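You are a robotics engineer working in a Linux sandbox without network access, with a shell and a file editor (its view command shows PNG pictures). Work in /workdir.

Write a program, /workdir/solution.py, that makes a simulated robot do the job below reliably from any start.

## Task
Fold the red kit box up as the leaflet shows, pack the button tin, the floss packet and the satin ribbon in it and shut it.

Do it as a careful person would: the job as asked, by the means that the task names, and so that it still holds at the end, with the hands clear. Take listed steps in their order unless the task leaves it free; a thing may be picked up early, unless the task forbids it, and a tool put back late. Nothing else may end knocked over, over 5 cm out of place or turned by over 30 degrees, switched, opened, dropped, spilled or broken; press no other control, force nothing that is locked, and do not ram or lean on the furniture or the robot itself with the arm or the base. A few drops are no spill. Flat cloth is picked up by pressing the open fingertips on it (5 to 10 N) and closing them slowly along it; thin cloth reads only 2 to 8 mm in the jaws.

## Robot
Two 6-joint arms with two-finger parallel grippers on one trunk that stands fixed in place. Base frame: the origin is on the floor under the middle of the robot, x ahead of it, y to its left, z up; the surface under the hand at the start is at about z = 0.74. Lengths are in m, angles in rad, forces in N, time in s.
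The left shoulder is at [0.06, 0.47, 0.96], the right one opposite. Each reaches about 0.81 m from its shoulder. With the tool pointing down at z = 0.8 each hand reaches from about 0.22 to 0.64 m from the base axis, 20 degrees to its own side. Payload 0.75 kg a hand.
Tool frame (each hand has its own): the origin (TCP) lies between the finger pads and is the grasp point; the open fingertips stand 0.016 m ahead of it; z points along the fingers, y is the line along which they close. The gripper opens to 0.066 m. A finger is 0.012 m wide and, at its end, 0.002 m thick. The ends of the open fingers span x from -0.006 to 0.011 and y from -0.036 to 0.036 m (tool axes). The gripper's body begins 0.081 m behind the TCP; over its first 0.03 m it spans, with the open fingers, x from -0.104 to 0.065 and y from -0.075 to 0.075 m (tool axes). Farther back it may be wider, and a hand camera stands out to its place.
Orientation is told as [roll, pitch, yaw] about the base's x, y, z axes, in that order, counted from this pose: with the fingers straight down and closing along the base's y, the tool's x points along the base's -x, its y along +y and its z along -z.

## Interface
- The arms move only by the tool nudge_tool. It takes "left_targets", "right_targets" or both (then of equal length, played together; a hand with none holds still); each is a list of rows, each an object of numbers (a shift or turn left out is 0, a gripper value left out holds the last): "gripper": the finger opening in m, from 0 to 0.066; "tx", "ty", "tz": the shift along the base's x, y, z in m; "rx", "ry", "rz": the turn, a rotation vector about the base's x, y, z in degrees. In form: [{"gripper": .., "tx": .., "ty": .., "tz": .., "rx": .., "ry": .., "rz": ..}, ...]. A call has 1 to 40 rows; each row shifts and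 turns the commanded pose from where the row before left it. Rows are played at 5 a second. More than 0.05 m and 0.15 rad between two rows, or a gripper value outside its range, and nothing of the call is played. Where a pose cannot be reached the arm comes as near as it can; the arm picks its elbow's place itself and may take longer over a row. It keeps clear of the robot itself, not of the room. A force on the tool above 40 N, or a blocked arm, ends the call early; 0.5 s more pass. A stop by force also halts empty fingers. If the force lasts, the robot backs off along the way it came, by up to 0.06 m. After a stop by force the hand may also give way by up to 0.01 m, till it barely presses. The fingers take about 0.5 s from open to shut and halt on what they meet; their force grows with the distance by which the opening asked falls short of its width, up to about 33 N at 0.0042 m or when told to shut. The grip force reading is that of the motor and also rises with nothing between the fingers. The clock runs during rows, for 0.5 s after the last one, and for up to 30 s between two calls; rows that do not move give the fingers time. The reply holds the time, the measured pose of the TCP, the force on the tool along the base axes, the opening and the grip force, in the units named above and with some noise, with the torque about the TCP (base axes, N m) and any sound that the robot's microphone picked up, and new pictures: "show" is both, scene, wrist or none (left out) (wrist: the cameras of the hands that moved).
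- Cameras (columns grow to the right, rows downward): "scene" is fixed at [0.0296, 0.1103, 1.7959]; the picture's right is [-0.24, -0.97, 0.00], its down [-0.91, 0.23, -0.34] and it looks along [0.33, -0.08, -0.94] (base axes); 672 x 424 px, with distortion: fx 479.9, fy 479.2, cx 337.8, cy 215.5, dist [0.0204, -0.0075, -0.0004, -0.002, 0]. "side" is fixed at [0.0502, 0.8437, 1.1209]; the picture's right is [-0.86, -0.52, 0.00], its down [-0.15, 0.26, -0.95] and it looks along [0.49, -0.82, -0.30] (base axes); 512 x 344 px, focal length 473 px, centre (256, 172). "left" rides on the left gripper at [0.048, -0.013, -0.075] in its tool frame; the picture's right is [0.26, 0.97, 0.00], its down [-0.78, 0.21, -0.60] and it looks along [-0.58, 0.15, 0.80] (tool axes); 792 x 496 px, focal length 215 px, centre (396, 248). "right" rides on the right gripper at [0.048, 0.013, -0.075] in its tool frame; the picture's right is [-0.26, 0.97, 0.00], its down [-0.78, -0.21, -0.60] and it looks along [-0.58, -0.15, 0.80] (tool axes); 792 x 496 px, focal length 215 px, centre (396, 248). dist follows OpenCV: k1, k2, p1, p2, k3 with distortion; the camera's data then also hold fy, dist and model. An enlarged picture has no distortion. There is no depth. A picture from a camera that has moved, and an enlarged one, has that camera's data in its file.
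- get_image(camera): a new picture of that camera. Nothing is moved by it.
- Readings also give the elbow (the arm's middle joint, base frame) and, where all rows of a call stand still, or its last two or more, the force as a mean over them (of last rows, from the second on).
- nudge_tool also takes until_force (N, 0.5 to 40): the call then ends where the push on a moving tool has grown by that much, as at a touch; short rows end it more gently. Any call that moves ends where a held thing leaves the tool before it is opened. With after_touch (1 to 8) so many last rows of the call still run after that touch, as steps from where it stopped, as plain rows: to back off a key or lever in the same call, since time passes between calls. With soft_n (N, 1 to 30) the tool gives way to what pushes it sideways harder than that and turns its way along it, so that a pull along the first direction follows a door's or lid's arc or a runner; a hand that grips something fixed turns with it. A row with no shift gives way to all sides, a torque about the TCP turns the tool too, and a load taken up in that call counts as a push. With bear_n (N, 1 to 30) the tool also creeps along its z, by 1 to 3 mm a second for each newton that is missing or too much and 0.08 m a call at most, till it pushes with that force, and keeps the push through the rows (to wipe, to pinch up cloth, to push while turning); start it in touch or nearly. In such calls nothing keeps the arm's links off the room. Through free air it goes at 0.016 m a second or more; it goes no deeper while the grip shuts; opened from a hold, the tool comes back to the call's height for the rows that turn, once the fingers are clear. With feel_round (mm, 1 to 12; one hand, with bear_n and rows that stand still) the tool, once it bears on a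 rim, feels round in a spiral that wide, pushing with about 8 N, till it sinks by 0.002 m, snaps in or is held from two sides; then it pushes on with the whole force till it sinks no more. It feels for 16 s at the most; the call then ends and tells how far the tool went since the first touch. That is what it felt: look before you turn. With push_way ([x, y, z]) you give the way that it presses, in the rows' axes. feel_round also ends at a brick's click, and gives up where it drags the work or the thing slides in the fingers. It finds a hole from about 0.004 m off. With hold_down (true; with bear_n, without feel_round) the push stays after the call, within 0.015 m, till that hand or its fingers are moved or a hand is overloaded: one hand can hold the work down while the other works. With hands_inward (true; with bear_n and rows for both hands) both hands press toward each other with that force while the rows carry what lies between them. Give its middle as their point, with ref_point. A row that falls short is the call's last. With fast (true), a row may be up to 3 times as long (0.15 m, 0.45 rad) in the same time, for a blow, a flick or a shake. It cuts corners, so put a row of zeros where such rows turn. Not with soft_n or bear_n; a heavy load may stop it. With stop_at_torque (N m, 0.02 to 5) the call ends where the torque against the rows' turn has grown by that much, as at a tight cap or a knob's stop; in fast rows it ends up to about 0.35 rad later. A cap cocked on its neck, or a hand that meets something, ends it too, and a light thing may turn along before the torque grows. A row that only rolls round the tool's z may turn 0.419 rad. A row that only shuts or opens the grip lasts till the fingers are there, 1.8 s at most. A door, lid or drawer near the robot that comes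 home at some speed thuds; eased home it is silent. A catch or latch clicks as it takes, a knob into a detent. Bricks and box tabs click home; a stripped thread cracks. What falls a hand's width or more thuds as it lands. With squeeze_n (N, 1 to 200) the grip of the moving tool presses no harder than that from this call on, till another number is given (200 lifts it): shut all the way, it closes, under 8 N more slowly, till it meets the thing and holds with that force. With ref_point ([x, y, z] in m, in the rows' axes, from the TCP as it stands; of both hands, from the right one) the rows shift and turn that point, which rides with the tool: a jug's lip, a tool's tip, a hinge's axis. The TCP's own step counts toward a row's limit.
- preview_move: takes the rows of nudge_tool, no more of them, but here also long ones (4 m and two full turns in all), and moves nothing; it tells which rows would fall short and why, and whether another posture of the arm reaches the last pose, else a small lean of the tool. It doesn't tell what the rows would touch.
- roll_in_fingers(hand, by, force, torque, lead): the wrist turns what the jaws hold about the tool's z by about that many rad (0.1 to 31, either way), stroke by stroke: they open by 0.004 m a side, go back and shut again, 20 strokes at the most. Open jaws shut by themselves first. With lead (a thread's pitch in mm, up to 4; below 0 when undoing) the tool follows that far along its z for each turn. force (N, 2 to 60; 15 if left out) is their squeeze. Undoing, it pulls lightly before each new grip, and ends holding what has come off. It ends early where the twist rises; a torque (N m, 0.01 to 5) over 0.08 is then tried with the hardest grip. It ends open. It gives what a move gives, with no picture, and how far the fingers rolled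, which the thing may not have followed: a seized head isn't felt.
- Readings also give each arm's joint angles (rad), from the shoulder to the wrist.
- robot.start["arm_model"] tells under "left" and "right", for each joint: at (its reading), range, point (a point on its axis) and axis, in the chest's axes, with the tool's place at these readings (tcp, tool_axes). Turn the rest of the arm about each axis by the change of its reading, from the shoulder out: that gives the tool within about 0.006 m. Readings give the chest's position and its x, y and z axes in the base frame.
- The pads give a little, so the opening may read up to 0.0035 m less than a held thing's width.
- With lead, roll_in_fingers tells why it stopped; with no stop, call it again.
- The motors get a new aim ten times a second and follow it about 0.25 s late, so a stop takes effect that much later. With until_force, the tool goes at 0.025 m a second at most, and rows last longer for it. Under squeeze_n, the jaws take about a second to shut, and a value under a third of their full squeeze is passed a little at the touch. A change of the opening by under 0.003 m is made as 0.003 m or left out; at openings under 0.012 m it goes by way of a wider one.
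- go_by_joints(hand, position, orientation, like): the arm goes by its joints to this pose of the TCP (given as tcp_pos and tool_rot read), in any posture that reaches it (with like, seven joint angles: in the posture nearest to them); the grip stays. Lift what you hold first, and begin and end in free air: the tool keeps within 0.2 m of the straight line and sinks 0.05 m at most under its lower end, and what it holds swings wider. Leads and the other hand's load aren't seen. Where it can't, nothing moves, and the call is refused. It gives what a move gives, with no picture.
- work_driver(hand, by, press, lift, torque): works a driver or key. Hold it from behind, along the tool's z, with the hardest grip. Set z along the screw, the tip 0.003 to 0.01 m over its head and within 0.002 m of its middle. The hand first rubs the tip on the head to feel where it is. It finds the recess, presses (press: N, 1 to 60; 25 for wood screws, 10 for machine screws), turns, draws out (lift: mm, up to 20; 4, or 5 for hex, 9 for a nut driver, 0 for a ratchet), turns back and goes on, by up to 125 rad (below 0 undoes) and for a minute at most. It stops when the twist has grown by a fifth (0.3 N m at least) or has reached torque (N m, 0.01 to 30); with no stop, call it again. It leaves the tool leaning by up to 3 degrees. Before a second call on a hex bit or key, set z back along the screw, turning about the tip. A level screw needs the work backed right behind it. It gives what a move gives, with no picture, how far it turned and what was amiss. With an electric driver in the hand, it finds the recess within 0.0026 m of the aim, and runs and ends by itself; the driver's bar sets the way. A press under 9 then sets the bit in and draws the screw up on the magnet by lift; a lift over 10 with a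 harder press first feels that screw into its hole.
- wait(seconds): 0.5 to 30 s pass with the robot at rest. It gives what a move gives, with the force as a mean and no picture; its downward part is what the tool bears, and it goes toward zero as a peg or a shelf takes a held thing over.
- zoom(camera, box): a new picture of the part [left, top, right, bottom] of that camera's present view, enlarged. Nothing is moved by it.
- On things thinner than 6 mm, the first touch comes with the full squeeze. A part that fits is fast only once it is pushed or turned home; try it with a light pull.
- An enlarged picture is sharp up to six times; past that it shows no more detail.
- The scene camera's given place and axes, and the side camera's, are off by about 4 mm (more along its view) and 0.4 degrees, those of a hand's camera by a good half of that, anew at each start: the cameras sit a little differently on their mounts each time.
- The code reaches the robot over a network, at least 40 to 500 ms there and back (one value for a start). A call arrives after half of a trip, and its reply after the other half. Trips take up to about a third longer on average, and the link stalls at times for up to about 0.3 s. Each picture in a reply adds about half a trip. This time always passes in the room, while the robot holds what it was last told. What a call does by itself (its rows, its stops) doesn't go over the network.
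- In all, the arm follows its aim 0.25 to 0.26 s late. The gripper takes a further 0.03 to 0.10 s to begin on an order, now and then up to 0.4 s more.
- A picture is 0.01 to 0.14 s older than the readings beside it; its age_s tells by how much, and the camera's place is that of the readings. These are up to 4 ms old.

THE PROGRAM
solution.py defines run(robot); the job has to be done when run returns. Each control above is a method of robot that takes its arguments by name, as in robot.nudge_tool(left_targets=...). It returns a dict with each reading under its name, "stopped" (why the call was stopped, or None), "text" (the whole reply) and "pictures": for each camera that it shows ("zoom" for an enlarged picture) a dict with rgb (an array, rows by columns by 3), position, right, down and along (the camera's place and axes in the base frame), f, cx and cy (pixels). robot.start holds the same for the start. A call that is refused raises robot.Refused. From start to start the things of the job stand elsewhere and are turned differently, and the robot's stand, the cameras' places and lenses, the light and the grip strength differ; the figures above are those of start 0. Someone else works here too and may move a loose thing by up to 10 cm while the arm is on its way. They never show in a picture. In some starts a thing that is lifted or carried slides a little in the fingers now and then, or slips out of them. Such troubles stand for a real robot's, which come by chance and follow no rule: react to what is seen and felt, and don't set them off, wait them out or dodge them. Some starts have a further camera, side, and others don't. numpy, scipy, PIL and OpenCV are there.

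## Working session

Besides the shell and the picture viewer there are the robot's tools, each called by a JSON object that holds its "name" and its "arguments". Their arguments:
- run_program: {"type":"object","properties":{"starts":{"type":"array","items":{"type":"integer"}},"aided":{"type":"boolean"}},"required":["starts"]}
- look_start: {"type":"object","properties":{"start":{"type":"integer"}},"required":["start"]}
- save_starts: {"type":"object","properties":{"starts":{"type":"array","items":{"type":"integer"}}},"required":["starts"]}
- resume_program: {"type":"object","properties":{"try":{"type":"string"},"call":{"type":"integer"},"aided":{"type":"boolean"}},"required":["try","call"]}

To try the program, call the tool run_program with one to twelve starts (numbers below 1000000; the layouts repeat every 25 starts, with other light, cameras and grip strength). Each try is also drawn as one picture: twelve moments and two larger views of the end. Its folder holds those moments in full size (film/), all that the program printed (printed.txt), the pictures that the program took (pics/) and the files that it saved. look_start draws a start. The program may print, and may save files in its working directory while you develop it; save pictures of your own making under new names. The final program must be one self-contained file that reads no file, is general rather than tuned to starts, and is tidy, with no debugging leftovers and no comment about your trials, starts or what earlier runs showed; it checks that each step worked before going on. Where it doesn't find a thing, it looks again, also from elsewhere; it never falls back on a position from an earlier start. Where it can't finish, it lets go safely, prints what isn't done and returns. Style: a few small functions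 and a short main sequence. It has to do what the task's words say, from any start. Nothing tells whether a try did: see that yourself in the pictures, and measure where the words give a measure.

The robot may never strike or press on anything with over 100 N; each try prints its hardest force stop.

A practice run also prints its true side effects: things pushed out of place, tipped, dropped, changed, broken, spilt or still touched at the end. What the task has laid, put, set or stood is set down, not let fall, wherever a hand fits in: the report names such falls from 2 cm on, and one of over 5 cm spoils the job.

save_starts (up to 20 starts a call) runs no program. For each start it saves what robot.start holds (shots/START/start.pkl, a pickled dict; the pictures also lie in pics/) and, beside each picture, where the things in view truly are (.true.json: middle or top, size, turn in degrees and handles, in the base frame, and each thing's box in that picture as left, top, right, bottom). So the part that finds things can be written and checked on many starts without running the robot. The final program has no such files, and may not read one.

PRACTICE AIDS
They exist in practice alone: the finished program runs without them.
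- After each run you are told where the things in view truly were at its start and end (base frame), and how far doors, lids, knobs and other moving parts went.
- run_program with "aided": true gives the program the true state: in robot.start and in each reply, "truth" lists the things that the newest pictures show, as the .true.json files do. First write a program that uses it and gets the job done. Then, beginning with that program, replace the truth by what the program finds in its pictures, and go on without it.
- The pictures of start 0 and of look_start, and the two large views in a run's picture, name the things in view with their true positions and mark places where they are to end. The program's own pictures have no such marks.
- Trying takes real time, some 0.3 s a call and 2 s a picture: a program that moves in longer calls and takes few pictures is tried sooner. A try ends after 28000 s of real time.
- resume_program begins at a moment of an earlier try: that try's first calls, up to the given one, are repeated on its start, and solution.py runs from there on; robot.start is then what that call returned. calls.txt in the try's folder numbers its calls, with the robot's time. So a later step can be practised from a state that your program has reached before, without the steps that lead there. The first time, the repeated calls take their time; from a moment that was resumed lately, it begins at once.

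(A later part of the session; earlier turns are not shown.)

{"name": "run_program", "arguments": {"starts": [12,13,14,15,16,17,18,19,20,21], "aided": false}}

```text
start 12: the program ran to its end; ended at 1190 s after 438 calls; force stops 0; side effects: none; picture: runs/059_start12/film.png
truly, at the start (base frame, m): red kit box middle [0.461, 0.124, 0.741], turned 153.0 degrees; button tin middle [0.398, 0.37, 0.749], turned -70.0 degrees; red kit box inside top [0.461, 0.123, 0.742], turned 153.0 degrees; floss packet middle [0.619, 0.379, 0.749], turned 32.0 degrees; satin ribbon middle [0.612, -0.4, 0.749], turned 134.0 degrees; red kit box lid middle [0.363, -0.07, 0.741], turned to 0.0 degrees (shut 90.0, open 0.0); red kit box right lid wing middle [0.274, -0.029, 0.741], turned to 0.0 degrees (shut 90.0, open 0.0); red kit box back wall middle [0.412, 0.025, 0.741], turned to -0.0 degrees (shut 90.0, open 0.0); red kit box right back ear middle [0.317, 0.074, 0.741], turned to 0.0 degrees (shut 90.0, open 0.0); red kit box lid flap middle [0.317, -0.162, 0.741], turned to 0.0 degrees (shut 90.0, open 0.0); red kit box left lid wing middle [0.449, -0.118, 0.741], turned to 0.0 degrees (shut 90.0, open 0.0); red kit box left back ear middle [0.507, -0.022, 0.741], turned to 0.0 degrees (shut 90.0, open 0.0); red kit box right front ear middle [0.416, 0.272, 0.741], turned to -0.0 degrees (shut 90.0, open 0.0); red kit box inner wall middle [0.537, 0.273, 0.741], turned to -0.0 degrees (shut 90.0, open 0.0); red kit box wall top middle [0.524, 0.248, 0.741], turned to -0.0 degrees (shut 90.0, open 0.0); red kit box front wall middle [0.511, 0.223, 0.741], turned to -0.0 degrees (shut 90.0, open 0.0)
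truly, at the end (base frame, m): red kit box middle [0.402, -0.01, 0.741], turned -180.0 degrees; button tin middle [0.427, 0.023, 0.751], turned -89.0 degrees; red kit box inside top [0.402, -0.012, 0.742], turned -180.0 degrees; floss packet middle [0.373, 0.009, 0.751], turned 90.0 degrees; satin ribbon middle [0.418, -0.053, 0.751], turned -136.0 degrees; corner post middle [0.37, -0.85, 0.793], turned -90.0 degrees; red kit box right back ear middle [0.348, -0.09, 0.767], turned to 94.9 degrees (shut 90.0, open 0.0)
truly, parts that move: red kit box lid turns from 90 (shut) to 0 (open) degrees: 0 at the start, -1.1 to 93.4 on the way, 93.4 at the end; red kit box right lid wing turns from 90 (shut) to 0 (open) degrees: 0 at the start, 0 to 158.4 on the way, 94.1 at the end; red kit box back wall turns from 90 (shut) to 0 (open) degrees: -0 at the start, -0.2 to 90.6 on the way, 88.3 at the end; red kit box right back ear turns from 90 (shut) to 0 (open) degrees: 0 at the start, -27.7 to 162.9 on the way, 94.9 at the end; red kit box lid flap turns from 90 (shut) to 0 (open) degrees: 0 at the start, 0 to 119 on the way, 86.6 at the end; red kit box left lid wing turns from 90 (shut) to 0 (open) degrees: 0 at the start, 0 to 150.8 on the way, 89.4 at the end; red kit box left back ear turns from 90 (shut) to 0 (open) degrees: 0 at the start, -6.2 to 166 on the way, 94.8 at the end; red kit box right front ear turns from 90 (shut) to 0 (open) degrees: -0 at the start, -27.7 to 133.7 on the way, 89.6 at the end
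The box is folded, packed and shut.

start 13: the program ran to its end; ended at 1109 s after 423 calls; force stops 0; side effects: none; picture: runs/059_start13/film.png
truly, at the start (base frame, m): red kit box middle [0.419, 0.085, 0.741], turned 150.0 degrees; button tin middle [0.398, 0.322, 0.749], turned 107.0 degrees; red kit box inside top [0.418, 0.084, 0.742], turned 150.0 degrees; floss packet middle [0.55, 0.312, 0.749], turned -172.0 degrees; satin ribbon middle [0.59, -0.263, 0.749], turned 164.0 degrees; red kit box lid middle [0.309, -0.103, 0.741], turned to -0.0 degrees (shut 90.0, open 0.0); red kit box back wall middle [0.363, -0.01, 0.741], turned to -0.0 degrees (shut 90.0, open 0.0); red kit box left lid wing middle [0.392, -0.155, 0.741], turned to 0.0 degrees (shut 90.0, open 0.0); red kit box left back ear middle [0.455, -0.063, 0.741], turned to 0.0 degrees (shut 90.0, open 0.0); red kit box right lid wing middle [0.222, -0.056, 0.741], turned to 0.0 degrees (shut 90.0, open 0.0); red kit box right back ear middle [0.271, 0.044, 0.741], turned to 0.0 degrees (shut 90.0, open 0.0); red kit box lid flap middle [0.257, -0.191, 0.741], turned to 0.0 degrees (shut 90.0, open 0.0); red kit box right front ear middle [0.383, 0.236, 0.741], turned to -0.0 degrees (shut 90.0, open 0.0); red kit box left side middle [0.511, 0.032, 0.741], turned to -0.0 degrees (shut 90.0, open 0.0); red kit box inner wall middle [0.503, 0.23, 0.741], turned to -0.0 degrees (shut 90.0, open 0.0); red kit box right side middle [0.326, 0.139, 0.741], turned to -0.0 degrees (shut 90.0, open 0.0)
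truly, at the end (base frame, m): red kit box middle [0.396, 0.005, 0.741], turned -178.0 degrees; button tin middle [0.422, 0.036, 0.751], turned 91.0 degrees; red kit box inside top [0.396, 0.004, 0.742], turned -178.0 degrees; floss packet middle [0.364, 0.025, 0.751], turned -88.0 degrees; satin ribbon middle [0.413, -0.04, 0.751], turned 76.0 degrees; corner post middle [0.37, -0.85, 0.793], turned -90.0 degrees; red kit box wall top middle [0.393, 0.088, 0.793], turned to 96.0 degrees (shut 90.0, open 0.0); red kit box right front ear middle [0.341, 0.086, 0.767], turned to 89.6 degrees (shut 90.0, open 0.0)
truly, parts that move: red kit box lid turns from 90 (shut) to 0 (open) degrees: -0 at the start, -1 to 93.2 on the way, 93.2 at the end; red kit box back wall turns from 90 (shut) to 0 (open) degrees: -0 at the start, -0.4 to 90.6 on the way, 88.4 at the end; red kit box left lid wing turns from 90 (shut) to 0 (open) degrees: 0 at the start, 0 to 150.6 on the way, 89.2 at the end; red kit box left back ear turns from 90 (shut) to 0 (open) degrees: 0 at the start, -9.3 to 165.6 on the way, 96.3 at the end; red kit box right lid wing turns from 90 (shut) to 0 (open) degrees: 0 at the start, 0 to 156.9 on the way, 93.3 at the end; red kit box right back ear turns from 90 (shut) to 0 (open) degrees: 0 at the start, -24.5 to 163 on the way, 96.4 at the end; red kit box lid flap turns from 90 (shut) to 0 (open) degrees: 0 at the start, 0 to 125 on the way, 86.8 at the end; red kit box right front ear turns from 90 (shut) to 0 (open) degrees: -0 at the start, -24.5 to 133.9 on the way, 89.6 at the end
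The box is folded, packed and shut.

start 14: the program ran to its end; ended at 1199 s after 415 calls; force stops 0; side effects: none; picture: runs/059_start14/film.png
truly, at the start (base frame, m): red kit box middle [0.433, 0.017, 0.741], turned 172.0 degrees; button tin middle [0.565, 0.427, 0.749], turned -8.0 degrees; red kit box inside top [0.432, 0.016, 0.742], turned 172.0 degrees; floss packet middle [0.479, 0.328, 0.749], turned -71.0 degrees; satin ribbon middle [0.589, -0.296, 0.749], turned 14.0 degrees; red kit box right back ear middle [0.312, -0.078, 0.741], turned to 0.0 degrees (shut 90.0, open 0.0); red kit box back wall middle [0.418, -0.093, 0.741], turned to -0.0 degrees (shut 90.0, open 0.0); red kit box right lid wing middle [0.306, -0.189, 0.741], turned to 0.0 degrees (shut 90.0, open 0.0); red kit box lid middle [0.404, -0.199, 0.741], turned to 0.0 degrees (shut 90.0, open 0.0); red kit box right side middle [0.326, 0.031, 0.741], turned to -0.0 degrees (shut 90.0, open 0.0); red kit box left back ear middle [0.524, -0.106, 0.741], turned to 0.0 degrees (shut 90.0, open 0.0); red kit box left lid wing middle [0.5, -0.215, 0.741], turned to 0.0 degrees (shut 90.0, open 0.0); red kit box lid flap middle [0.39, -0.301, 0.741], turned to 0.0 degrees (shut 90.0, open 0.0); red kit box inner wall middle [0.455, 0.183, 0.741], turned to -0.0 degrees (shut 90.0, open 0.0); red kit box wall top middle [0.451, 0.155, 0.741], turned to -0.0 degrees (shut 90.0, open 0.0); red kit box left side middle [0.539, 0.003, 0.741], turned to -0.0 degrees (shut 90.0, open 0.0)
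truly, at the end (base frame, m): red kit box middle [0.404, -0.002, 0.741], turned 179.0 degrees; button tin middle [0.431, 0.029, 0.751], turned -92.0 degrees; red kit box inside top [0.404, -0.003, 0.742], turned 179.0 degrees; floss packet middle [0.374, 0.018, 0.751], turned -91.0 degrees; satin ribbon middle [0.42, -0.045, 0.751], turned 104.0 degrees; corner post middle [0.42, -0.8, 0.793], turned -90.0 degrees; red kit box right front ear middle [0.354, 0.082, 0.767], turned to 89.6 degrees (shut 90.0, open 0.0); red kit box wall top middle [0.406, 0.081, 0.793], turned to 94.5 degrees (shut 90.0, open 0.0)
truly, parts that move: red kit box right back ear turns from 90 (shut) to 0 (open) degrees: 0 at the start, -27.3 to 163.3 on the way, 95.9 at the end; red kit box back wall turns from 90 (shut) to 0 (open) degrees: -0 at the start, -1 to 90.6 on the way, 88.3 at the end; red kit box right lid wing turns from 90 (shut) to 0 (open) degrees: 0 at the start, 0 to 159.2 on the way, 94.7 at the end; red kit box lid turns from 90 (shut) to 0 (open) degrees: 0 at the start, -1 to 93 on the way, 93 at the end; red kit box right side turns from 90 (shut) to 0 (open) degrees: -0 at the start, -0 to 148.8 on the way, 89.6 at the end; red kit box left back ear turns from 90 (shut) to 0 (open) degrees: 0 at the start, -7 to 164.8 on the way, 95.9 at the end; red kit box left lid wing turns from 90 (shut) to 0 (open) degrees: 0 at the start, 0 to 150.1 on the way, 89 at the end; red kit box lid flap turns from 90 (shut) to 0 (open) degrees: 0 at the start, 0 to 124.6 on the way, 87 at the end
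The box is folded, packed and shut.

start 15: the program ran to its end; ended at 1181 s after 443 calls; force stops 0; side effects: none; picture: runs/059_start15/film.png
truly, at the start (base frame, m): red kit box middle [0.41, 0.099, 0.741], turned -172.0 degrees; button tin middle [0.605, 0.384, 0.749], turned 83.0 degrees; red kit box inside top [0.41, 0.098, 0.742], turned -172.0 degrees; floss packet middle [0.398, 0.372, 0.749], turned -11.0 degrees; satin ribbon middle [0.328, -0.308, 0.749], turned 33.0 degrees; red kit box right back ear middle [0.32, -0.025, 0.741], turned to 0.0 degrees (shut 90.0, open 0.0); red kit box inner wall middle [0.386, 0.264, 0.741], turned to -0.0 degrees (shut 90.0, open 0.0); red kit box right lid wing middle [0.345, -0.134, 0.741], turned to 0.0 degrees (shut 90.0, open 0.0); red kit box right side middle [0.304, 0.083, 0.741], turned to -0.0 degrees (shut 90.0, open 0.0); red kit box wall top middle [0.39, 0.237, 0.741], turned to -0.0 degrees (shut 90.0, open 0.0); red kit box back wall middle [0.426, -0.011, 0.741], turned to -0.0 degrees (shut 90.0, open 0.0); red kit box front wall middle [0.394, 0.208, 0.741], turned to -0.0 degrees (shut 90.0, open 0.0); red kit box left front ear middle [0.5, 0.225, 0.741], turned to -0.0 degrees (shut 90.0, open 0.0); red kit box lid middle [0.442, -0.117, 0.741], turned to 0.0 degrees (shut 90.0, open 0.0); red kit box right front ear middle [0.289, 0.194, 0.741], turned to -0.0 degrees (shut 90.0, open 0.0); red kit box left back ear middle [0.532, 0.005, 0.741], turned to 0.0 degrees (shut 90.0, open 0.0)
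truly, at the end (base frame, m): red kit box middle [0.398, 0.006, 0.741], turned -179.0 degrees; button tin middle [0.423, 0.036, 0.751], turned 92.0 degrees; red kit box inside top [0.398, 0.004, 0.742], turned -179.0 degrees; floss packet middle [0.367, 0.025, 0.751], turned -88.0 degrees; satin ribbon middle [0.413, -0.038, 0.751], turned -57.0 degrees; corner post middle [0.37, -0.85, 0.793], turned -90.0 degrees; red kit box wall top middle [0.396, 0.088, 0.793], turned to 90.2 degrees (shut 90.0, open 0.0); red kit box right front ear middle [0.344, 0.087, 0.767], turned to 89.6 degrees (shut 90.0, open 0.0)
truly, parts that move: red kit box right back ear turns from 90 (shut) to 0 (open) degrees: 0 at the start, -24.2 to 165.9 on the way, 97.1 at the end; red kit box inner wall turns from 90 (shut) to 0 (open) degrees: -0 at the start, -0.1 to 125.1 on the way, 89 at the end; red kit box right lid wing turns from 90 (shut) to 0 (open) degrees: 0 at the start, 0 to 158.9 on the way, 94.4 at the end; red kit box right side turns from 90 (shut) to 0 (open) degrees: -0 at the start, -0 to 147.7 on the way, 89.4 at the end; red kit box wall top turns from 90 (shut) to 0 (open) degrees: -0 at the start, -0.1 to 91.7 on the way, 90.2 at the end; red kit box back wall turns from 90 (shut) to 0 (open) degrees: -0 at the start, -0.5 to 90.6 on the way, 88.4 at the end; red kit box front wall turns from 90 (shut) to 0 (open) degrees: -0 at the start, -0 to 90.5 on the way, 89.5 at the end; red kit box left front ear turns from 90 (shut) to 0 (open) degrees: -0 at the start, -8.6 to 132.7 on the way, 89.6 at the end
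The box is folded, packed and shut.

start 16: the program ran to its end; ended at 1329 s after 528 calls; force stops 0; side effects: none; picture: runs/059_start16/film.png
truly, at the start (base frame, m): red kit box middle [0.371, 0.048, 0.741], turned 153.0 degrees; button tin middle [0.407, 0.315, 0.749], turned -29.0 degrees; red kit box inside top [0.37, 0.047, 0.742], turned 153.0 degrees; floss packet middle [0.259, 0.29, 0.749], turned -83.0 degrees; satin ribbon middle [0.542, -0.339, 0.749], turned -10.0 degrees; red kit box back wall middle [0.321, -0.051, 0.741], turned to -0.0 degrees (shut 90.0, open 0.0); red kit box left back ear middle [0.417, -0.098, 0.741], turned to 0.0 degrees (shut 90.0, open 0.0); red kit box lid middle [0.273, -0.146, 0.741], turned to 0.0 degrees (shut 90.0, open 0.0); red kit box right front ear middle [0.325, 0.196, 0.741], turned to -0.0 degrees (shut 90.0, open 0.0); red kit box left side middle [0.466, 0.0, 0.741], turned to -0.0 degrees (shut 90.0, open 0.0); red kit box left lid wing middle [0.359, -0.194, 0.741], turned to 0.0 degrees (shut 90.0, open 0.0); red kit box right back ear middle [0.226, -0.002, 0.741], turned to 0.0 degrees (shut 90.0, open 0.0); red kit box inner wall middle [0.445, 0.198, 0.741], turned to -0.0 degrees (shut 90.0, open 0.0); red kit box wall top middle [0.433, 0.173, 0.741], turned to -0.0 degrees (shut 90.0, open 0.0); red kit box front wall middle [0.42, 0.147, 0.741], turned to -0.0 degrees (shut 90.0, open 0.0); red kit box right lid wing middle [0.184, -0.106, 0.741], turned to 0.0 degrees (shut 90.0, open 0.0)
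truly, at the end (base frame, m): red kit box middle [0.397, -0.003, 0.741], turned -179.0 degrees; button tin middle [0.424, 0.03, 0.751], turned -90.0 degrees; red kit box inside top [0.397, -0.004, 0.742], turned -179.0 degrees; floss packet middle [0.366, 0.017, 0.751], turned -89.0 degrees; satin ribbon middle [0.413, -0.044, 0.751], turned -98.0 degrees; red kit box right back ear middle [0.345, -0.083, 0.767], turned to 97.1 degrees (shut 90.0, open 0.0)
truly, parts that move: red kit box back wall turns from 90 (shut) to 0 (open) degrees: -0 at the start, -0.1 to 90.6 on the way, 88.4 at the end; red kit box left back ear turns from 90 (shut) to 0 (open) degrees: 0 at the start, -8.2 to 167 on the way, 97 at the end; red kit box lid turns from 90 (shut) to 0 (open) degrees: 0 at the start, -1.1 to 91.6 on the way, 91.6 at the end; red kit box right front ear turns from 90 (shut) to 0 (open) degrees: -0 at the start, -14.8 to 132.5 on the way, 89.6 at the end; red kit box left side turns from 90 (shut) to 0 (open) degrees: -0 at the start, -0 to 141.7 on the way, 89.4 at the end; red kit box left lid wing turns from 90 (shut) to 0 (open) degrees: 0 at the start, 0 to 154.7 on the way, 91.7 at the end; red kit box right back ear turns from 90 (shut) to 0 (open) degrees: 0 at the start, -14.8 to 164.5 on the way, 97.1 at the end; red kit box inner wall turns from 90 (shut) to 0 (open) degrees: -0 at the start, -0.1 to 113.5 on the way, 87.5 at the end
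Trouble: the views of the blank don't agree
Trouble: the views of the blank don't agree
The box is folded, packed and shut.

start 17: the program ran to its end; ended at 1153 s after 413 calls; force stops 0; side effects: none; picture: runs/059_start17/film.png
truly, at the start (base frame, m): red kit box middle [0.482, 0.033, 0.741], turned 172.0 degrees; button tin middle [0.321, 0.326, 0.749], turned 33.0 degrees; red kit box inside top [0.482, 0.032, 0.742], turned 172.0 degrees; floss packet middle [0.513, 0.321, 0.749], turned -11.0 degrees; satin ribbon middle [0.508, -0.368, 0.749], turned -139.0 degrees; red kit box right back ear middle [0.361, -0.06, 0.741], turned to 0.0 degrees (shut 90.0, open 0.0); red kit box right lid wing middle [0.353, -0.172, 0.741], turned to 0.0 degrees (shut 90.0, open 0.0); red kit box back wall middle [0.466, -0.077, 0.741], turned to -0.0 degrees (shut 90.0, open 0.0); red kit box right side middle [0.376, 0.049, 0.741], turned to -0.0 degrees (shut 90.0, open 0.0); red kit box lid middle [0.451, -0.182, 0.741], turned to 0.0 degrees (shut 90.0, open 0.0); red kit box right front ear middle [0.393, 0.159, 0.741], turned to -0.0 degrees (shut 90.0, open 0.0); red kit box lid flap middle [0.436, -0.284, 0.741], turned to 0.0 degrees (shut 90.0, open 0.0); red kit box left back ear middle [0.572, -0.091, 0.741], turned to 0.0 degrees (shut 90.0, open 0.0); red kit box left lid wing middle [0.547, -0.2, 0.741], turned to 0.0 degrees (shut 90.0, open 0.0); red kit box front wall middle [0.499, 0.143, 0.741], turned to -0.0 degrees (shut 90.0, open 0.0); red kit box wall top middle [0.503, 0.171, 0.741], turned to -0.0 degrees (shut 90.0, open 0.0)
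truly, at the end (base frame, m): red kit box middle [0.398, 0.002, 0.741], turned -179.0 degrees; button tin middle [0.426, 0.033, 0.751], turned 91.0 degrees; red kit box inside top [0.398, 0.001, 0.742], turned -179.0 degrees; floss packet middle [0.366, 0.02, 0.751], turned -90.0 degrees; satin ribbon middle [0.413, -0.039, 0.751], turned -49.0 degrees; corner post middle [0.37, -0.85, 0.793], turned -90.0 degrees; red kit box wall top middle [0.397, 0.085, 0.793], turned to 91.3 degrees (shut 90.0, open 0.0); red kit box right front ear middle [0.345, 0.084, 0.767], turned to 89.6 degrees (shut 90.0, open 0.0)
truly, parts that move: red kit box right back ear turns from 90 (shut) to 0 (open) degrees: 0 at the start, -24.7 to 165.5 on the way, 97.1 at the end; red kit box right lid wing turns from 90 (shut) to 0 (open) degrees: 0 at the start, 0 to 160.1 on the way, 95.2 at the end; red kit box back wall turns from 90 (shut) to 0 (open) degrees: -0 at the start, -0.1 to 90.6 on the way, 88.5 at the end; red kit box right side turns from 90 (shut) to 0 (open) degrees: -0 at the start, -0 to 147.9 on the way, 89.4 at the end; red kit box lid turns from 90 (shut) to 0 (open) degrees: 0 at the start, -1.1 to 92.2 on the way, 92.2 at the end; red kit box right front ear turns from 90 (shut) to 0 (open) degrees: -0 at the start, -24.7 to 132.6 on the way, 89.6 at the end; red kit box lid flap turns from 90 (shut) to 0 (open) degrees: 0 at the start, 0 to 127.5 on the way, 87.8 at the end; red kit box left back ear turns from 90 (shut) to 0 (open) degrees: 0 at the start, -10.5 to 165.7 on the way, 97.1 at the end
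The box is folded, packed and shut.

start 18: the program ran to its end; ended at 1096 s after 425 calls; force stops 0; side effects: none; picture: runs/059_start18/film.png
truly, at the start (base frame, m): red kit box middle [0.444, 0.177, 0.741], turned 165.0 degrees; button tin middle [0.318, 0.378, 0.749], turned -138.0 degrees; red kit box inside top [0.443, 0.175, 0.742], turned 165.0 degrees; floss packet middle [0.58, 0.488, 0.749], turned -18.0 degrees; satin ribbon middle [0.601, -0.208, 0.749], turned 63.0 degrees; red kit box right lid wing middle [0.293, -0.013, 0.741], turned to 0.0 degrees (shut 90.0, open 0.0); red kit box right back ear middle [0.313, 0.097, 0.741], turned to 0.0 degrees (shut 90.0, open 0.0); red kit box lid middle [0.389, -0.034, 0.741], turned to 0.0 degrees (shut 90.0, open 0.0); red kit box back wall middle [0.416, 0.07, 0.741], turned to -0.0 degrees (shut 90.0, open 0.0); red kit box lid flap middle [0.362, -0.133, 0.741], turned to 0.0 degrees (shut 90.0, open 0.0); red kit box right side middle [0.34, 0.204, 0.741], turned to -0.0 degrees (shut 90.0, open 0.0); red kit box left lid wing middle [0.482, -0.062, 0.741], turned to 0.0 degrees (shut 90.0, open 0.0); red kit box right front ear middle [0.369, 0.312, 0.741], turned to -0.0 degrees (shut 90.0, open 0.0); red kit box left back ear middle [0.519, 0.043, 0.741], turned to 0.0 degrees (shut 90.0, open 0.0); red kit box inner wall middle [0.486, 0.338, 0.741], turned to -0.0 degrees (shut 90.0, open 0.0); red kit box wall top middle [0.479, 0.311, 0.741], turned to -0.0 degrees (shut 90.0, open 0.0)
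truly, at the end (base frame, m): red kit box middle [0.394, 0.006, 0.741], turned -179.0 degrees; button tin middle [0.419, 0.038, 0.751], turned -89.0 degrees; red kit box inside top [0.394, 0.004, 0.742], turned -179.0 degrees; floss packet middle [0.362, 0.023, 0.751], turned -89.0 degrees; satin ribbon middle [0.411, -0.036, 0.751], turned -57.0 degrees; corner post middle [0.37, -0.85, 0.793], turned -90.0 degrees; red kit box wall top middle [0.393, 0.088, 0.793], turned to 95.6 degrees (shut 90.0, open 0.0); red kit box right front ear middle [0.341, 0.087, 0.767], turned to 89.6 degrees (shut 90.0, open 0.0)
truly, parts that move: red kit box right lid wing turns from 90 (shut) to 0 (open) degrees: 0 at the start, 0 to 157.6 on the way, 93.6 at the end; red kit box right back ear turns from 90 (shut) to 0 (open) degrees: 0 at the start, -25.3 to 166.8 on the way, 97 at the end; red kit box lid turns from 90 (shut) to 0 (open) degrees: 0 at the start, -1.1 to 93.7 on the way, 93.7 at the end; red kit box back wall turns from 90 (shut) to 0 (open) degrees: -0 at the start, -0.9 to 90.6 on the way, 88.4 at the end; red kit box lid flap turns from 90 (shut) to 0 (open) degrees: 0 at the start, 0 to 119.1 on the way, 86.3 at the end; red kit box right side turns from 90 (shut) to 0 (open) degrees: -0 at the start, -0 to 148.1 on the way, 90 at the end; red kit box left lid wing turns from 90 (shut) to 0 (open) degrees: 0 at the start, 0 to 152.6 on the way, 90.5 at the end; red kit box right front ear turns from 90 (shut) to 0 (open) degrees: -0 at the start, -25.3 to 132.9 on the way, 89.6 at the end
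The box is folded, packed and shut.

start 19: the program ran to its end; ended at 1414 s after 494 calls; force stops 0; side effects: none; picture: runs/059_start19/film.png
truly, at the start (base frame, m): red kit box middle [0.396, 0.103, 0.741], turned -168.0 degrees; button tin middle [0.442, 0.467, 0.749], turned 171.0 degrees; red kit box inside top [0.397, 0.102, 0.742], turned -168.0 degrees; floss packet middle [0.669, 0.303, 0.749], turned -154.0 degrees; satin ribbon middle [0.46, -0.435, 0.749], turned -45.0 degrees; red kit box right back ear middle [0.315, -0.027, 0.741], turned to 0.0 degrees (shut 90.0, open 0.0); red kit box right lid wing middle [0.346, -0.134, 0.741], turned to 0.0 degrees (shut 90.0, open 0.0); red kit box back wall middle [0.419, -0.006, 0.741], turned to -0.0 degrees (shut 90.0, open 0.0); red kit box lid middle [0.441, -0.11, 0.741], turned to 0.0 degrees (shut 90.0, open 0.0); red kit box right side middle [0.292, 0.081, 0.741], turned to -0.0 degrees (shut 90.0, open 0.0); red kit box inner wall middle [0.362, 0.266, 0.741], turned to -0.0 degrees (shut 90.0, open 0.0); red kit box wall top middle [0.368, 0.239, 0.741], turned to -0.0 degrees (shut 90.0, open 0.0); red kit box lid flap middle [0.462, -0.211, 0.741], turned to 0.0 degrees (shut 90.0, open 0.0); red kit box front wall middle [0.374, 0.211, 0.741], turned to -0.0 degrees (shut 90.0, open 0.0); red kit box left lid wing middle [0.538, -0.094, 0.741], turned to 0.0 degrees (shut 90.0, open 0.0); red kit box left back ear middle [0.523, 0.017, 0.741], turned to 0.0 degrees (shut 90.0, open 0.0)
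truly, at the end (base frame, m): red kit box middle [0.398, 0.017, 0.741], turned -176.0 degrees; button tin middle [0.426, 0.05, 0.751], turned 94.0 degrees; red kit box inside top [0.398, 0.016, 0.742], turned -176.0 degrees; floss packet middle [0.365, 0.031, 0.751], turned -85.0 degrees; satin ribbon middle [0.42, -0.039, 0.751], turned -132.0 degrees; corner post middle [0.37, -0.85, 0.793], turned -90.0 degrees; red kit box wall top middle [0.393, 0.099, 0.793], turned to 91.4 degrees (shut 90.0, open 0.0); red kit box right front ear middle [0.341, 0.096, 0.767], turned to 89.6 degrees (shut 90.0, open 0.0)
truly, parts that move: red kit box right back ear turns from 90 (shut) to 0 (open) degrees: 0 at the start, -27.7 to 167 on the way, 95.3 at the end; red kit box right lid wing turns from 90 (shut) to 0 (open) degrees: 0 at the start, 0 to 155.8 on the way, 92.6 at the end; red kit box back wall turns from 90 (shut) to 0 (open) degrees: -0 at the start, -0.5 to 90.5 on the way, 88.3 at the end; red kit box lid turns from 90 (shut) to 0 (open) degrees: 0 at the start, -1 to 92.5 on the way, 92.5 at the end; red kit box right side turns from 90 (shut) to 0 (open) degrees: -0 at the start, -0 to 149.5 on the way, 89.4 at the end; red kit box inner wall turns from 90 (shut) to 0 (open) degrees: -0 at the start, -0.1 to 128 on the way, 87.9 at the end; red kit box wall top turns from 90 (shut) to 0 (open) degrees: -0 at the start, -0.1 to 92.7 on the way, 91.4 at the end; red kit box lid flap turns from 90 (shut) to 0 (open) degrees: 0 at the start, 0 to 120.3 on the way, 87.4 at the end
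Trouble: the box isn't where it should be
Trouble: the inner doesn't stay folded
The box is folded, packed and shut.

start 20: the program ran to its end; ended at 1048 s after 397 calls; force stops 0; side effects: none; picture: runs/059_start20/film.png
truly, at the start (base frame, m): red kit box middle [0.449, 0.012, 0.741], turned -10.0 degrees; button tin middle [0.516, 0.443, 0.749], turned 37.0 degrees; red kit box inside top [0.449, 0.014, 0.742], turned -10.0 degrees; floss packet middle [0.701, 0.288, 0.749], turned 72.0 degrees; satin ribbon middle [0.43, -0.344, 0.749], turned 40.0 degrees; red kit box left lid wing middle [0.389, 0.247, 0.741], turned to 0.0 degrees (shut 90.0, open 0.0); red kit box left back ear middle [0.362, 0.139, 0.741], turned to 0.0 degrees (shut 90.0, open 0.0); red kit box lid middle [0.485, 0.227, 0.741], turned to 0.0 degrees (shut 90.0, open 0.0); red kit box back wall middle [0.468, 0.122, 0.741], turned to -0.0 degrees (shut 90.0, open 0.0); red kit box left front ear middle [0.326, -0.08, 0.741], turned to -0.0 degrees (shut 90.0, open 0.0); red kit box left side middle [0.344, 0.03, 0.741], turned to -0.0 degrees (shut 90.0, open 0.0); red kit box lid flap middle [0.503, 0.329, 0.741], turned to 0.0 degrees (shut 90.0, open 0.0); red kit box right lid wing middle [0.583, 0.215, 0.741], turned to 0.0 degrees (shut 90.0, open 0.0); red kit box front wall middle [0.431, -0.097, 0.741], turned to -0.0 degrees (shut 90.0, open 0.0); red kit box wall top middle [0.426, -0.125, 0.741], turned to -0.0 degrees (shut 90.0, open 0.0); red kit box right back ear middle [0.573, 0.103, 0.741], turned to 0.0 degrees (shut 90.0, open 0.0)
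truly, at the end (base frame, m): red kit box middle [0.398, -0.008, 0.741], turned -3.0 degrees; button tin middle [0.431, 0.026, 0.751], turned 88.0 degrees; red kit box inside top [0.398, -0.007, 0.742], turned -3.0 degrees; floss packet middle [0.376, 0.02, 0.751], turned 87.0 degrees; satin ribbon middle [0.412, -0.051, 0.751], turned 129.0 degrees; corner post middle [0.42, -0.8, 0.793], turned -90.0 degrees; red kit box wall top middle [0.394, -0.09, 0.793], turned to 90.2 degrees (shut 90.0, open 0.0); red kit box left front ear middle [0.342, -0.088, 0.767], turned to 89.6 degrees (shut 90.0, open 0.0)
truly, parts that move: red kit box left lid wing turns from 90 (shut) to 0 (open) degrees: 0 at the start, 0 to 159.4 on the way, 94.7 at the end; red kit box left back ear turns from 90 (shut) to 0 (open) degrees: 0 at the start, -20.8 to 165.1 on the way, 93.2 at the end; red kit box lid turns from 90 (shut) to 0 (open) degrees: 0 at the start, -1 to 92.1 on the way, 92.1 at the end; red kit box back wall turns from 90 (shut) to 0 (open) degrees: -0 at the start, -0.4 to 90.6 on the way, 88.5 at the end; red kit box left front ear turns from 90 (shut) to 0 (open) degrees: -0 at the start, -20.9 to 132 on the way, 89.6 at the end; red kit box left side turns from 90 (shut) to 0 (open) degrees: -0 at the start, -0 to 146.5 on the way, 89.3 at the end; red kit box lid flap turns from 90 (shut) to 0 (open) degrees: 0 at the start, 0 to 113.8 on the way, 87.9 at the end; red kit box right lid wing turns from 90 (shut) to 0 (open) degrees: 0 at the start, 0 to 148.4 on the way, 88 at the end
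The box is folded, packed and shut.

start 21: the program ran to its end; ended at 800 s after 275 calls; force stops 0; side effects: none; picture: runs/059_start21/film.png
truly, at the start (base frame, m): red kit box middle [0.414, 0.131, 0.741], turned -176.0 degrees; button tin middle [0.502, 0.416, 0.749], turned -117.0 degrees; red kit box inside top [0.414, 0.13, 0.742], turned -176.0 degrees; floss packet middle [0.432, 0.32, 0.751], turned 22.0 degrees; satin ribbon middle [0.606, -0.411, 0.749], turned 109.0 degrees; red kit box right lid wing middle [0.333, -0.097, 0.741], turned to 0.0 degrees (shut 90.0, open 0.0); red kit box right back ear middle [0.316, 0.013, 0.741], turned to 0.0 degrees (shut 90.0, open 0.0); red kit box lid middle [0.431, -0.086, 0.741], turned to 0.0 degrees (shut 90.0, open 0.0); red kit box back wall middle [0.423, 0.021, 0.741], turned to -0.0 degrees (shut 90.0, open 0.0); red kit box inner wall middle [0.401, 0.298, 0.741], turned to -0.0 degrees (shut 90.0, open 0.0); red kit box wall top middle [0.404, 0.27, 0.741], turned to -0.0 degrees (shut 90.0, open 0.0); red kit box front wall middle [0.406, 0.242, 0.741], turned to -0.0 degrees (shut 90.0, open 0.0); red kit box lid flap middle [0.439, -0.188, 0.741], turned to 0.0 degrees (shut 90.0, open 0.0); red kit box right side middle [0.307, 0.123, 0.741], turned to -0.0 degrees (shut 90.0, open 0.0); red kit box left lid wing middle [0.529, -0.082, 0.741], turned to 0.0 degrees (shut 90.0, open 0.0); red kit box right front ear middle [0.299, 0.234, 0.741], turned to -0.0 degrees (shut 90.0, open 0.0)
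truly, at the end (base frame, m): red kit box middle [0.389, -0.022, 0.741], turned -180.0 degrees; button tin middle [0.502, 0.416, 0.749], turned -117.0 degrees; red kit box inside top [0.389, -0.023, 0.742], turned -180.0 degrees; floss packet middle [0.396, 0.399, 0.749], turned 0.0 degrees; satin ribbon middle [0.606, -0.411, 0.749], turned 109.0 degrees; red kit box lid flap middle [0.39, -0.343, 0.741], turned to 0.0 degrees (shut 90.0, open 0.0); red kit box right lid wing middle [0.291, -0.244, 0.741], turned to 0.1 degrees (shut 90.0, open 0.0); red kit box lid middle [0.389, -0.24, 0.741], turned to -0.0 degrees (shut 90.0, open 0.0); red kit box left lid wing middle [0.487, -0.243, 0.741], turned to 0.1 degrees (shut 90.0, open 0.0); red kit box right back ear middle [0.302, -0.132, 0.767], turned to -10.7 degrees (shut 90.0, open 0.0); red kit box back wall middle [0.389, -0.133, 0.741], turned to 0.0 degrees (shut 90.0, open 0.0); red kit box left back ear middle [0.471, -0.132, 0.767], turned to -1.4 degrees (shut 90.0, open 0.0)
truly, parts that move: red kit box right lid wing turns from 90 (shut) to 0 (open) degrees: 0 at the start, 0 to 0.1 on the way, 0.1 at the end; red kit box right back ear turns from 90 (shut) to 0 (open) degrees: 0 at the start, -24.9 to 0.1 on the way, -10.7 at the end; red kit box lid turns from 90 (shut) to 0 (open) degrees: 0 at the start, 0 to 0.2 on the way, -0 at the end; red kit box back wall turns from 90 (shut) to 0 (open) degrees: -0 at the start, -0.2 to 3.6 on the way, 0 at the end; red kit box inner wall turns from 90 (shut) to 0 (open) degrees: -0 at the start, -0.1 to 102.3 on the way, 101.9 at the end; red kit box wall top turns from 90 (shut) to 0 (open) degrees: -0 at the start, -0 to 114.8 on the way, 74 at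 the end; red kit box front wall turns from 90 (shut) to 0 (open) degrees: -0 at the start, -0 to 90.5 on the way, 89.5 at the end; red kit box lid flap turns from 90 (shut) to 0 (open) degrees: 0 at the start, 0 to 0.1 on the way, 0 at the end
Trouble: stopped in row 2 (left hand): the held thing left the tool; the commanded pose is now the measured one
Trouble: stopped in row 27 (left hand): the held thing left the tool; the commanded pose is now the measured one
Trouble: row 7 (row 7: the arm is stretched; short by 0.006 m and 0.0 rad)
Trouble: stopped in row 27 (left hand): the held thing left the tool; the commanded pose is now the measured one
Trouble: stopped in row 27 (left hand): the held thing left the tool; the commanded pose is now the measured one
Not done: lock the front wall, turn the far back ear in, turn the near back ear in, fold the far wing, fold the near wing, fold the lid's flap, fold the back wall, pack the button tin, pack the floss packet, pack the satin ribbon, shut the box
```

```bash
cd /workdir; cp solution.py /tmp/w/solution_059.py; cp solution.py dev/solution_059.py; rm -rf /tmp/w/src_059; cp -r src /tmp/w/src_059; ls runs/059_start21; sed -n '195,275p' runs/059_start21/calls.txt | cut -c1-170
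```

```text
calls.txt
film
film.png
pics
printed.txt
solution.py
195 558.1 s nudge_tool
196 564.0 s nudge_tool
197 568.4 s nudge_tool
198 568.6 s get_image
199 569.1 s get_image
200 575.7 s nudge_tool
201 577.8 s nudge_tool
202 581.2 s nudge_tool
203 584.3 s nudge_tool
204 587.5 s nudge_tool
205 590.6 s nudge_tool
206 596.4 s nudge_tool
207 599.3 s nudge_tool
208 601.4 s nudge_tool
209 608.1 s nudge_tool
210 609.4 s nudge_tool
211 611.2 s nudge_tool
212 613.5 s nudge_tool
213 615.3 s nudge_tool
214 616.6 s nudge_tool
215 621.0 s nudge_tool
216 623.3 s nudge_tool
217 624.6 s nudge_tool
218 626.4 s nudge_tool
219 632.3 s nudge_tool
220 636.9 s nudge_tool
221 637.1 s get_image
222 637.6 s get_image
223 642.5 s nudge_tool
224 646.0 s nudge_tool
225 649.6 s nudge_tool
226 652.1 s nudge_tool
227 655.1 s nudge_tool
228 658.0 s nudge_tool
229 658.2 s get_image
230 658.8 s get_image
231 663.5 s nudge_tool
232 665.7 s nudge_tool
233 669.0 s nudge_tool
234 672.2 s nudge_tool
235 675.3 s nudge_tool
236 678.5 s nudge_tool
237 684.3 s nudge_tool
238 687.3 s nudge_tool
239 689.4 s nudge_tool
240 696.6 s nudge_tool
241 698.0 s nudge_tool
242 699.7 s nudge_tool
243 704.9 s nudge_tool
244 707.2 s nudge_tool
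245 708.5 s nudge_tool
246 710.3 s nudge_tool
247 716.2 s nudge_tool
248 721.1 s nudge_tool
249 721.4 s get_image
250 721.9 s get_image
251 726.6 s nudge_tool
252 730.2 s nudge_tool
253 733.5 s nudge_tool
254 736.0 s nudge_tool
255 739.0 s nudge_tool
256 742.0 s nudge_tool
257 742.2 s get_image
258 742.7 s get_image
259 747.4 s nudge_tool
260 749.6 s nudge_tool
261 752.9 s nudge_tool
262 756.1 s nudge_tool
263 759.2 s nudge_tool
264 762.4 s nudge_tool
265 768.1 s nudge_tool
266 771.1 s nudge_tool
267 773.2 s nudge_tool
268 780.0 s nudge_tool
269 781.2 s nudge_tool
270 782.9 s nudge_tool
271 788.1 s nudge_tool
272 790.4 s nudge_tool
273 791.7 s nudge_tool
274 793.5 s nudge_tool
275 799.4 s nudge_tool
```

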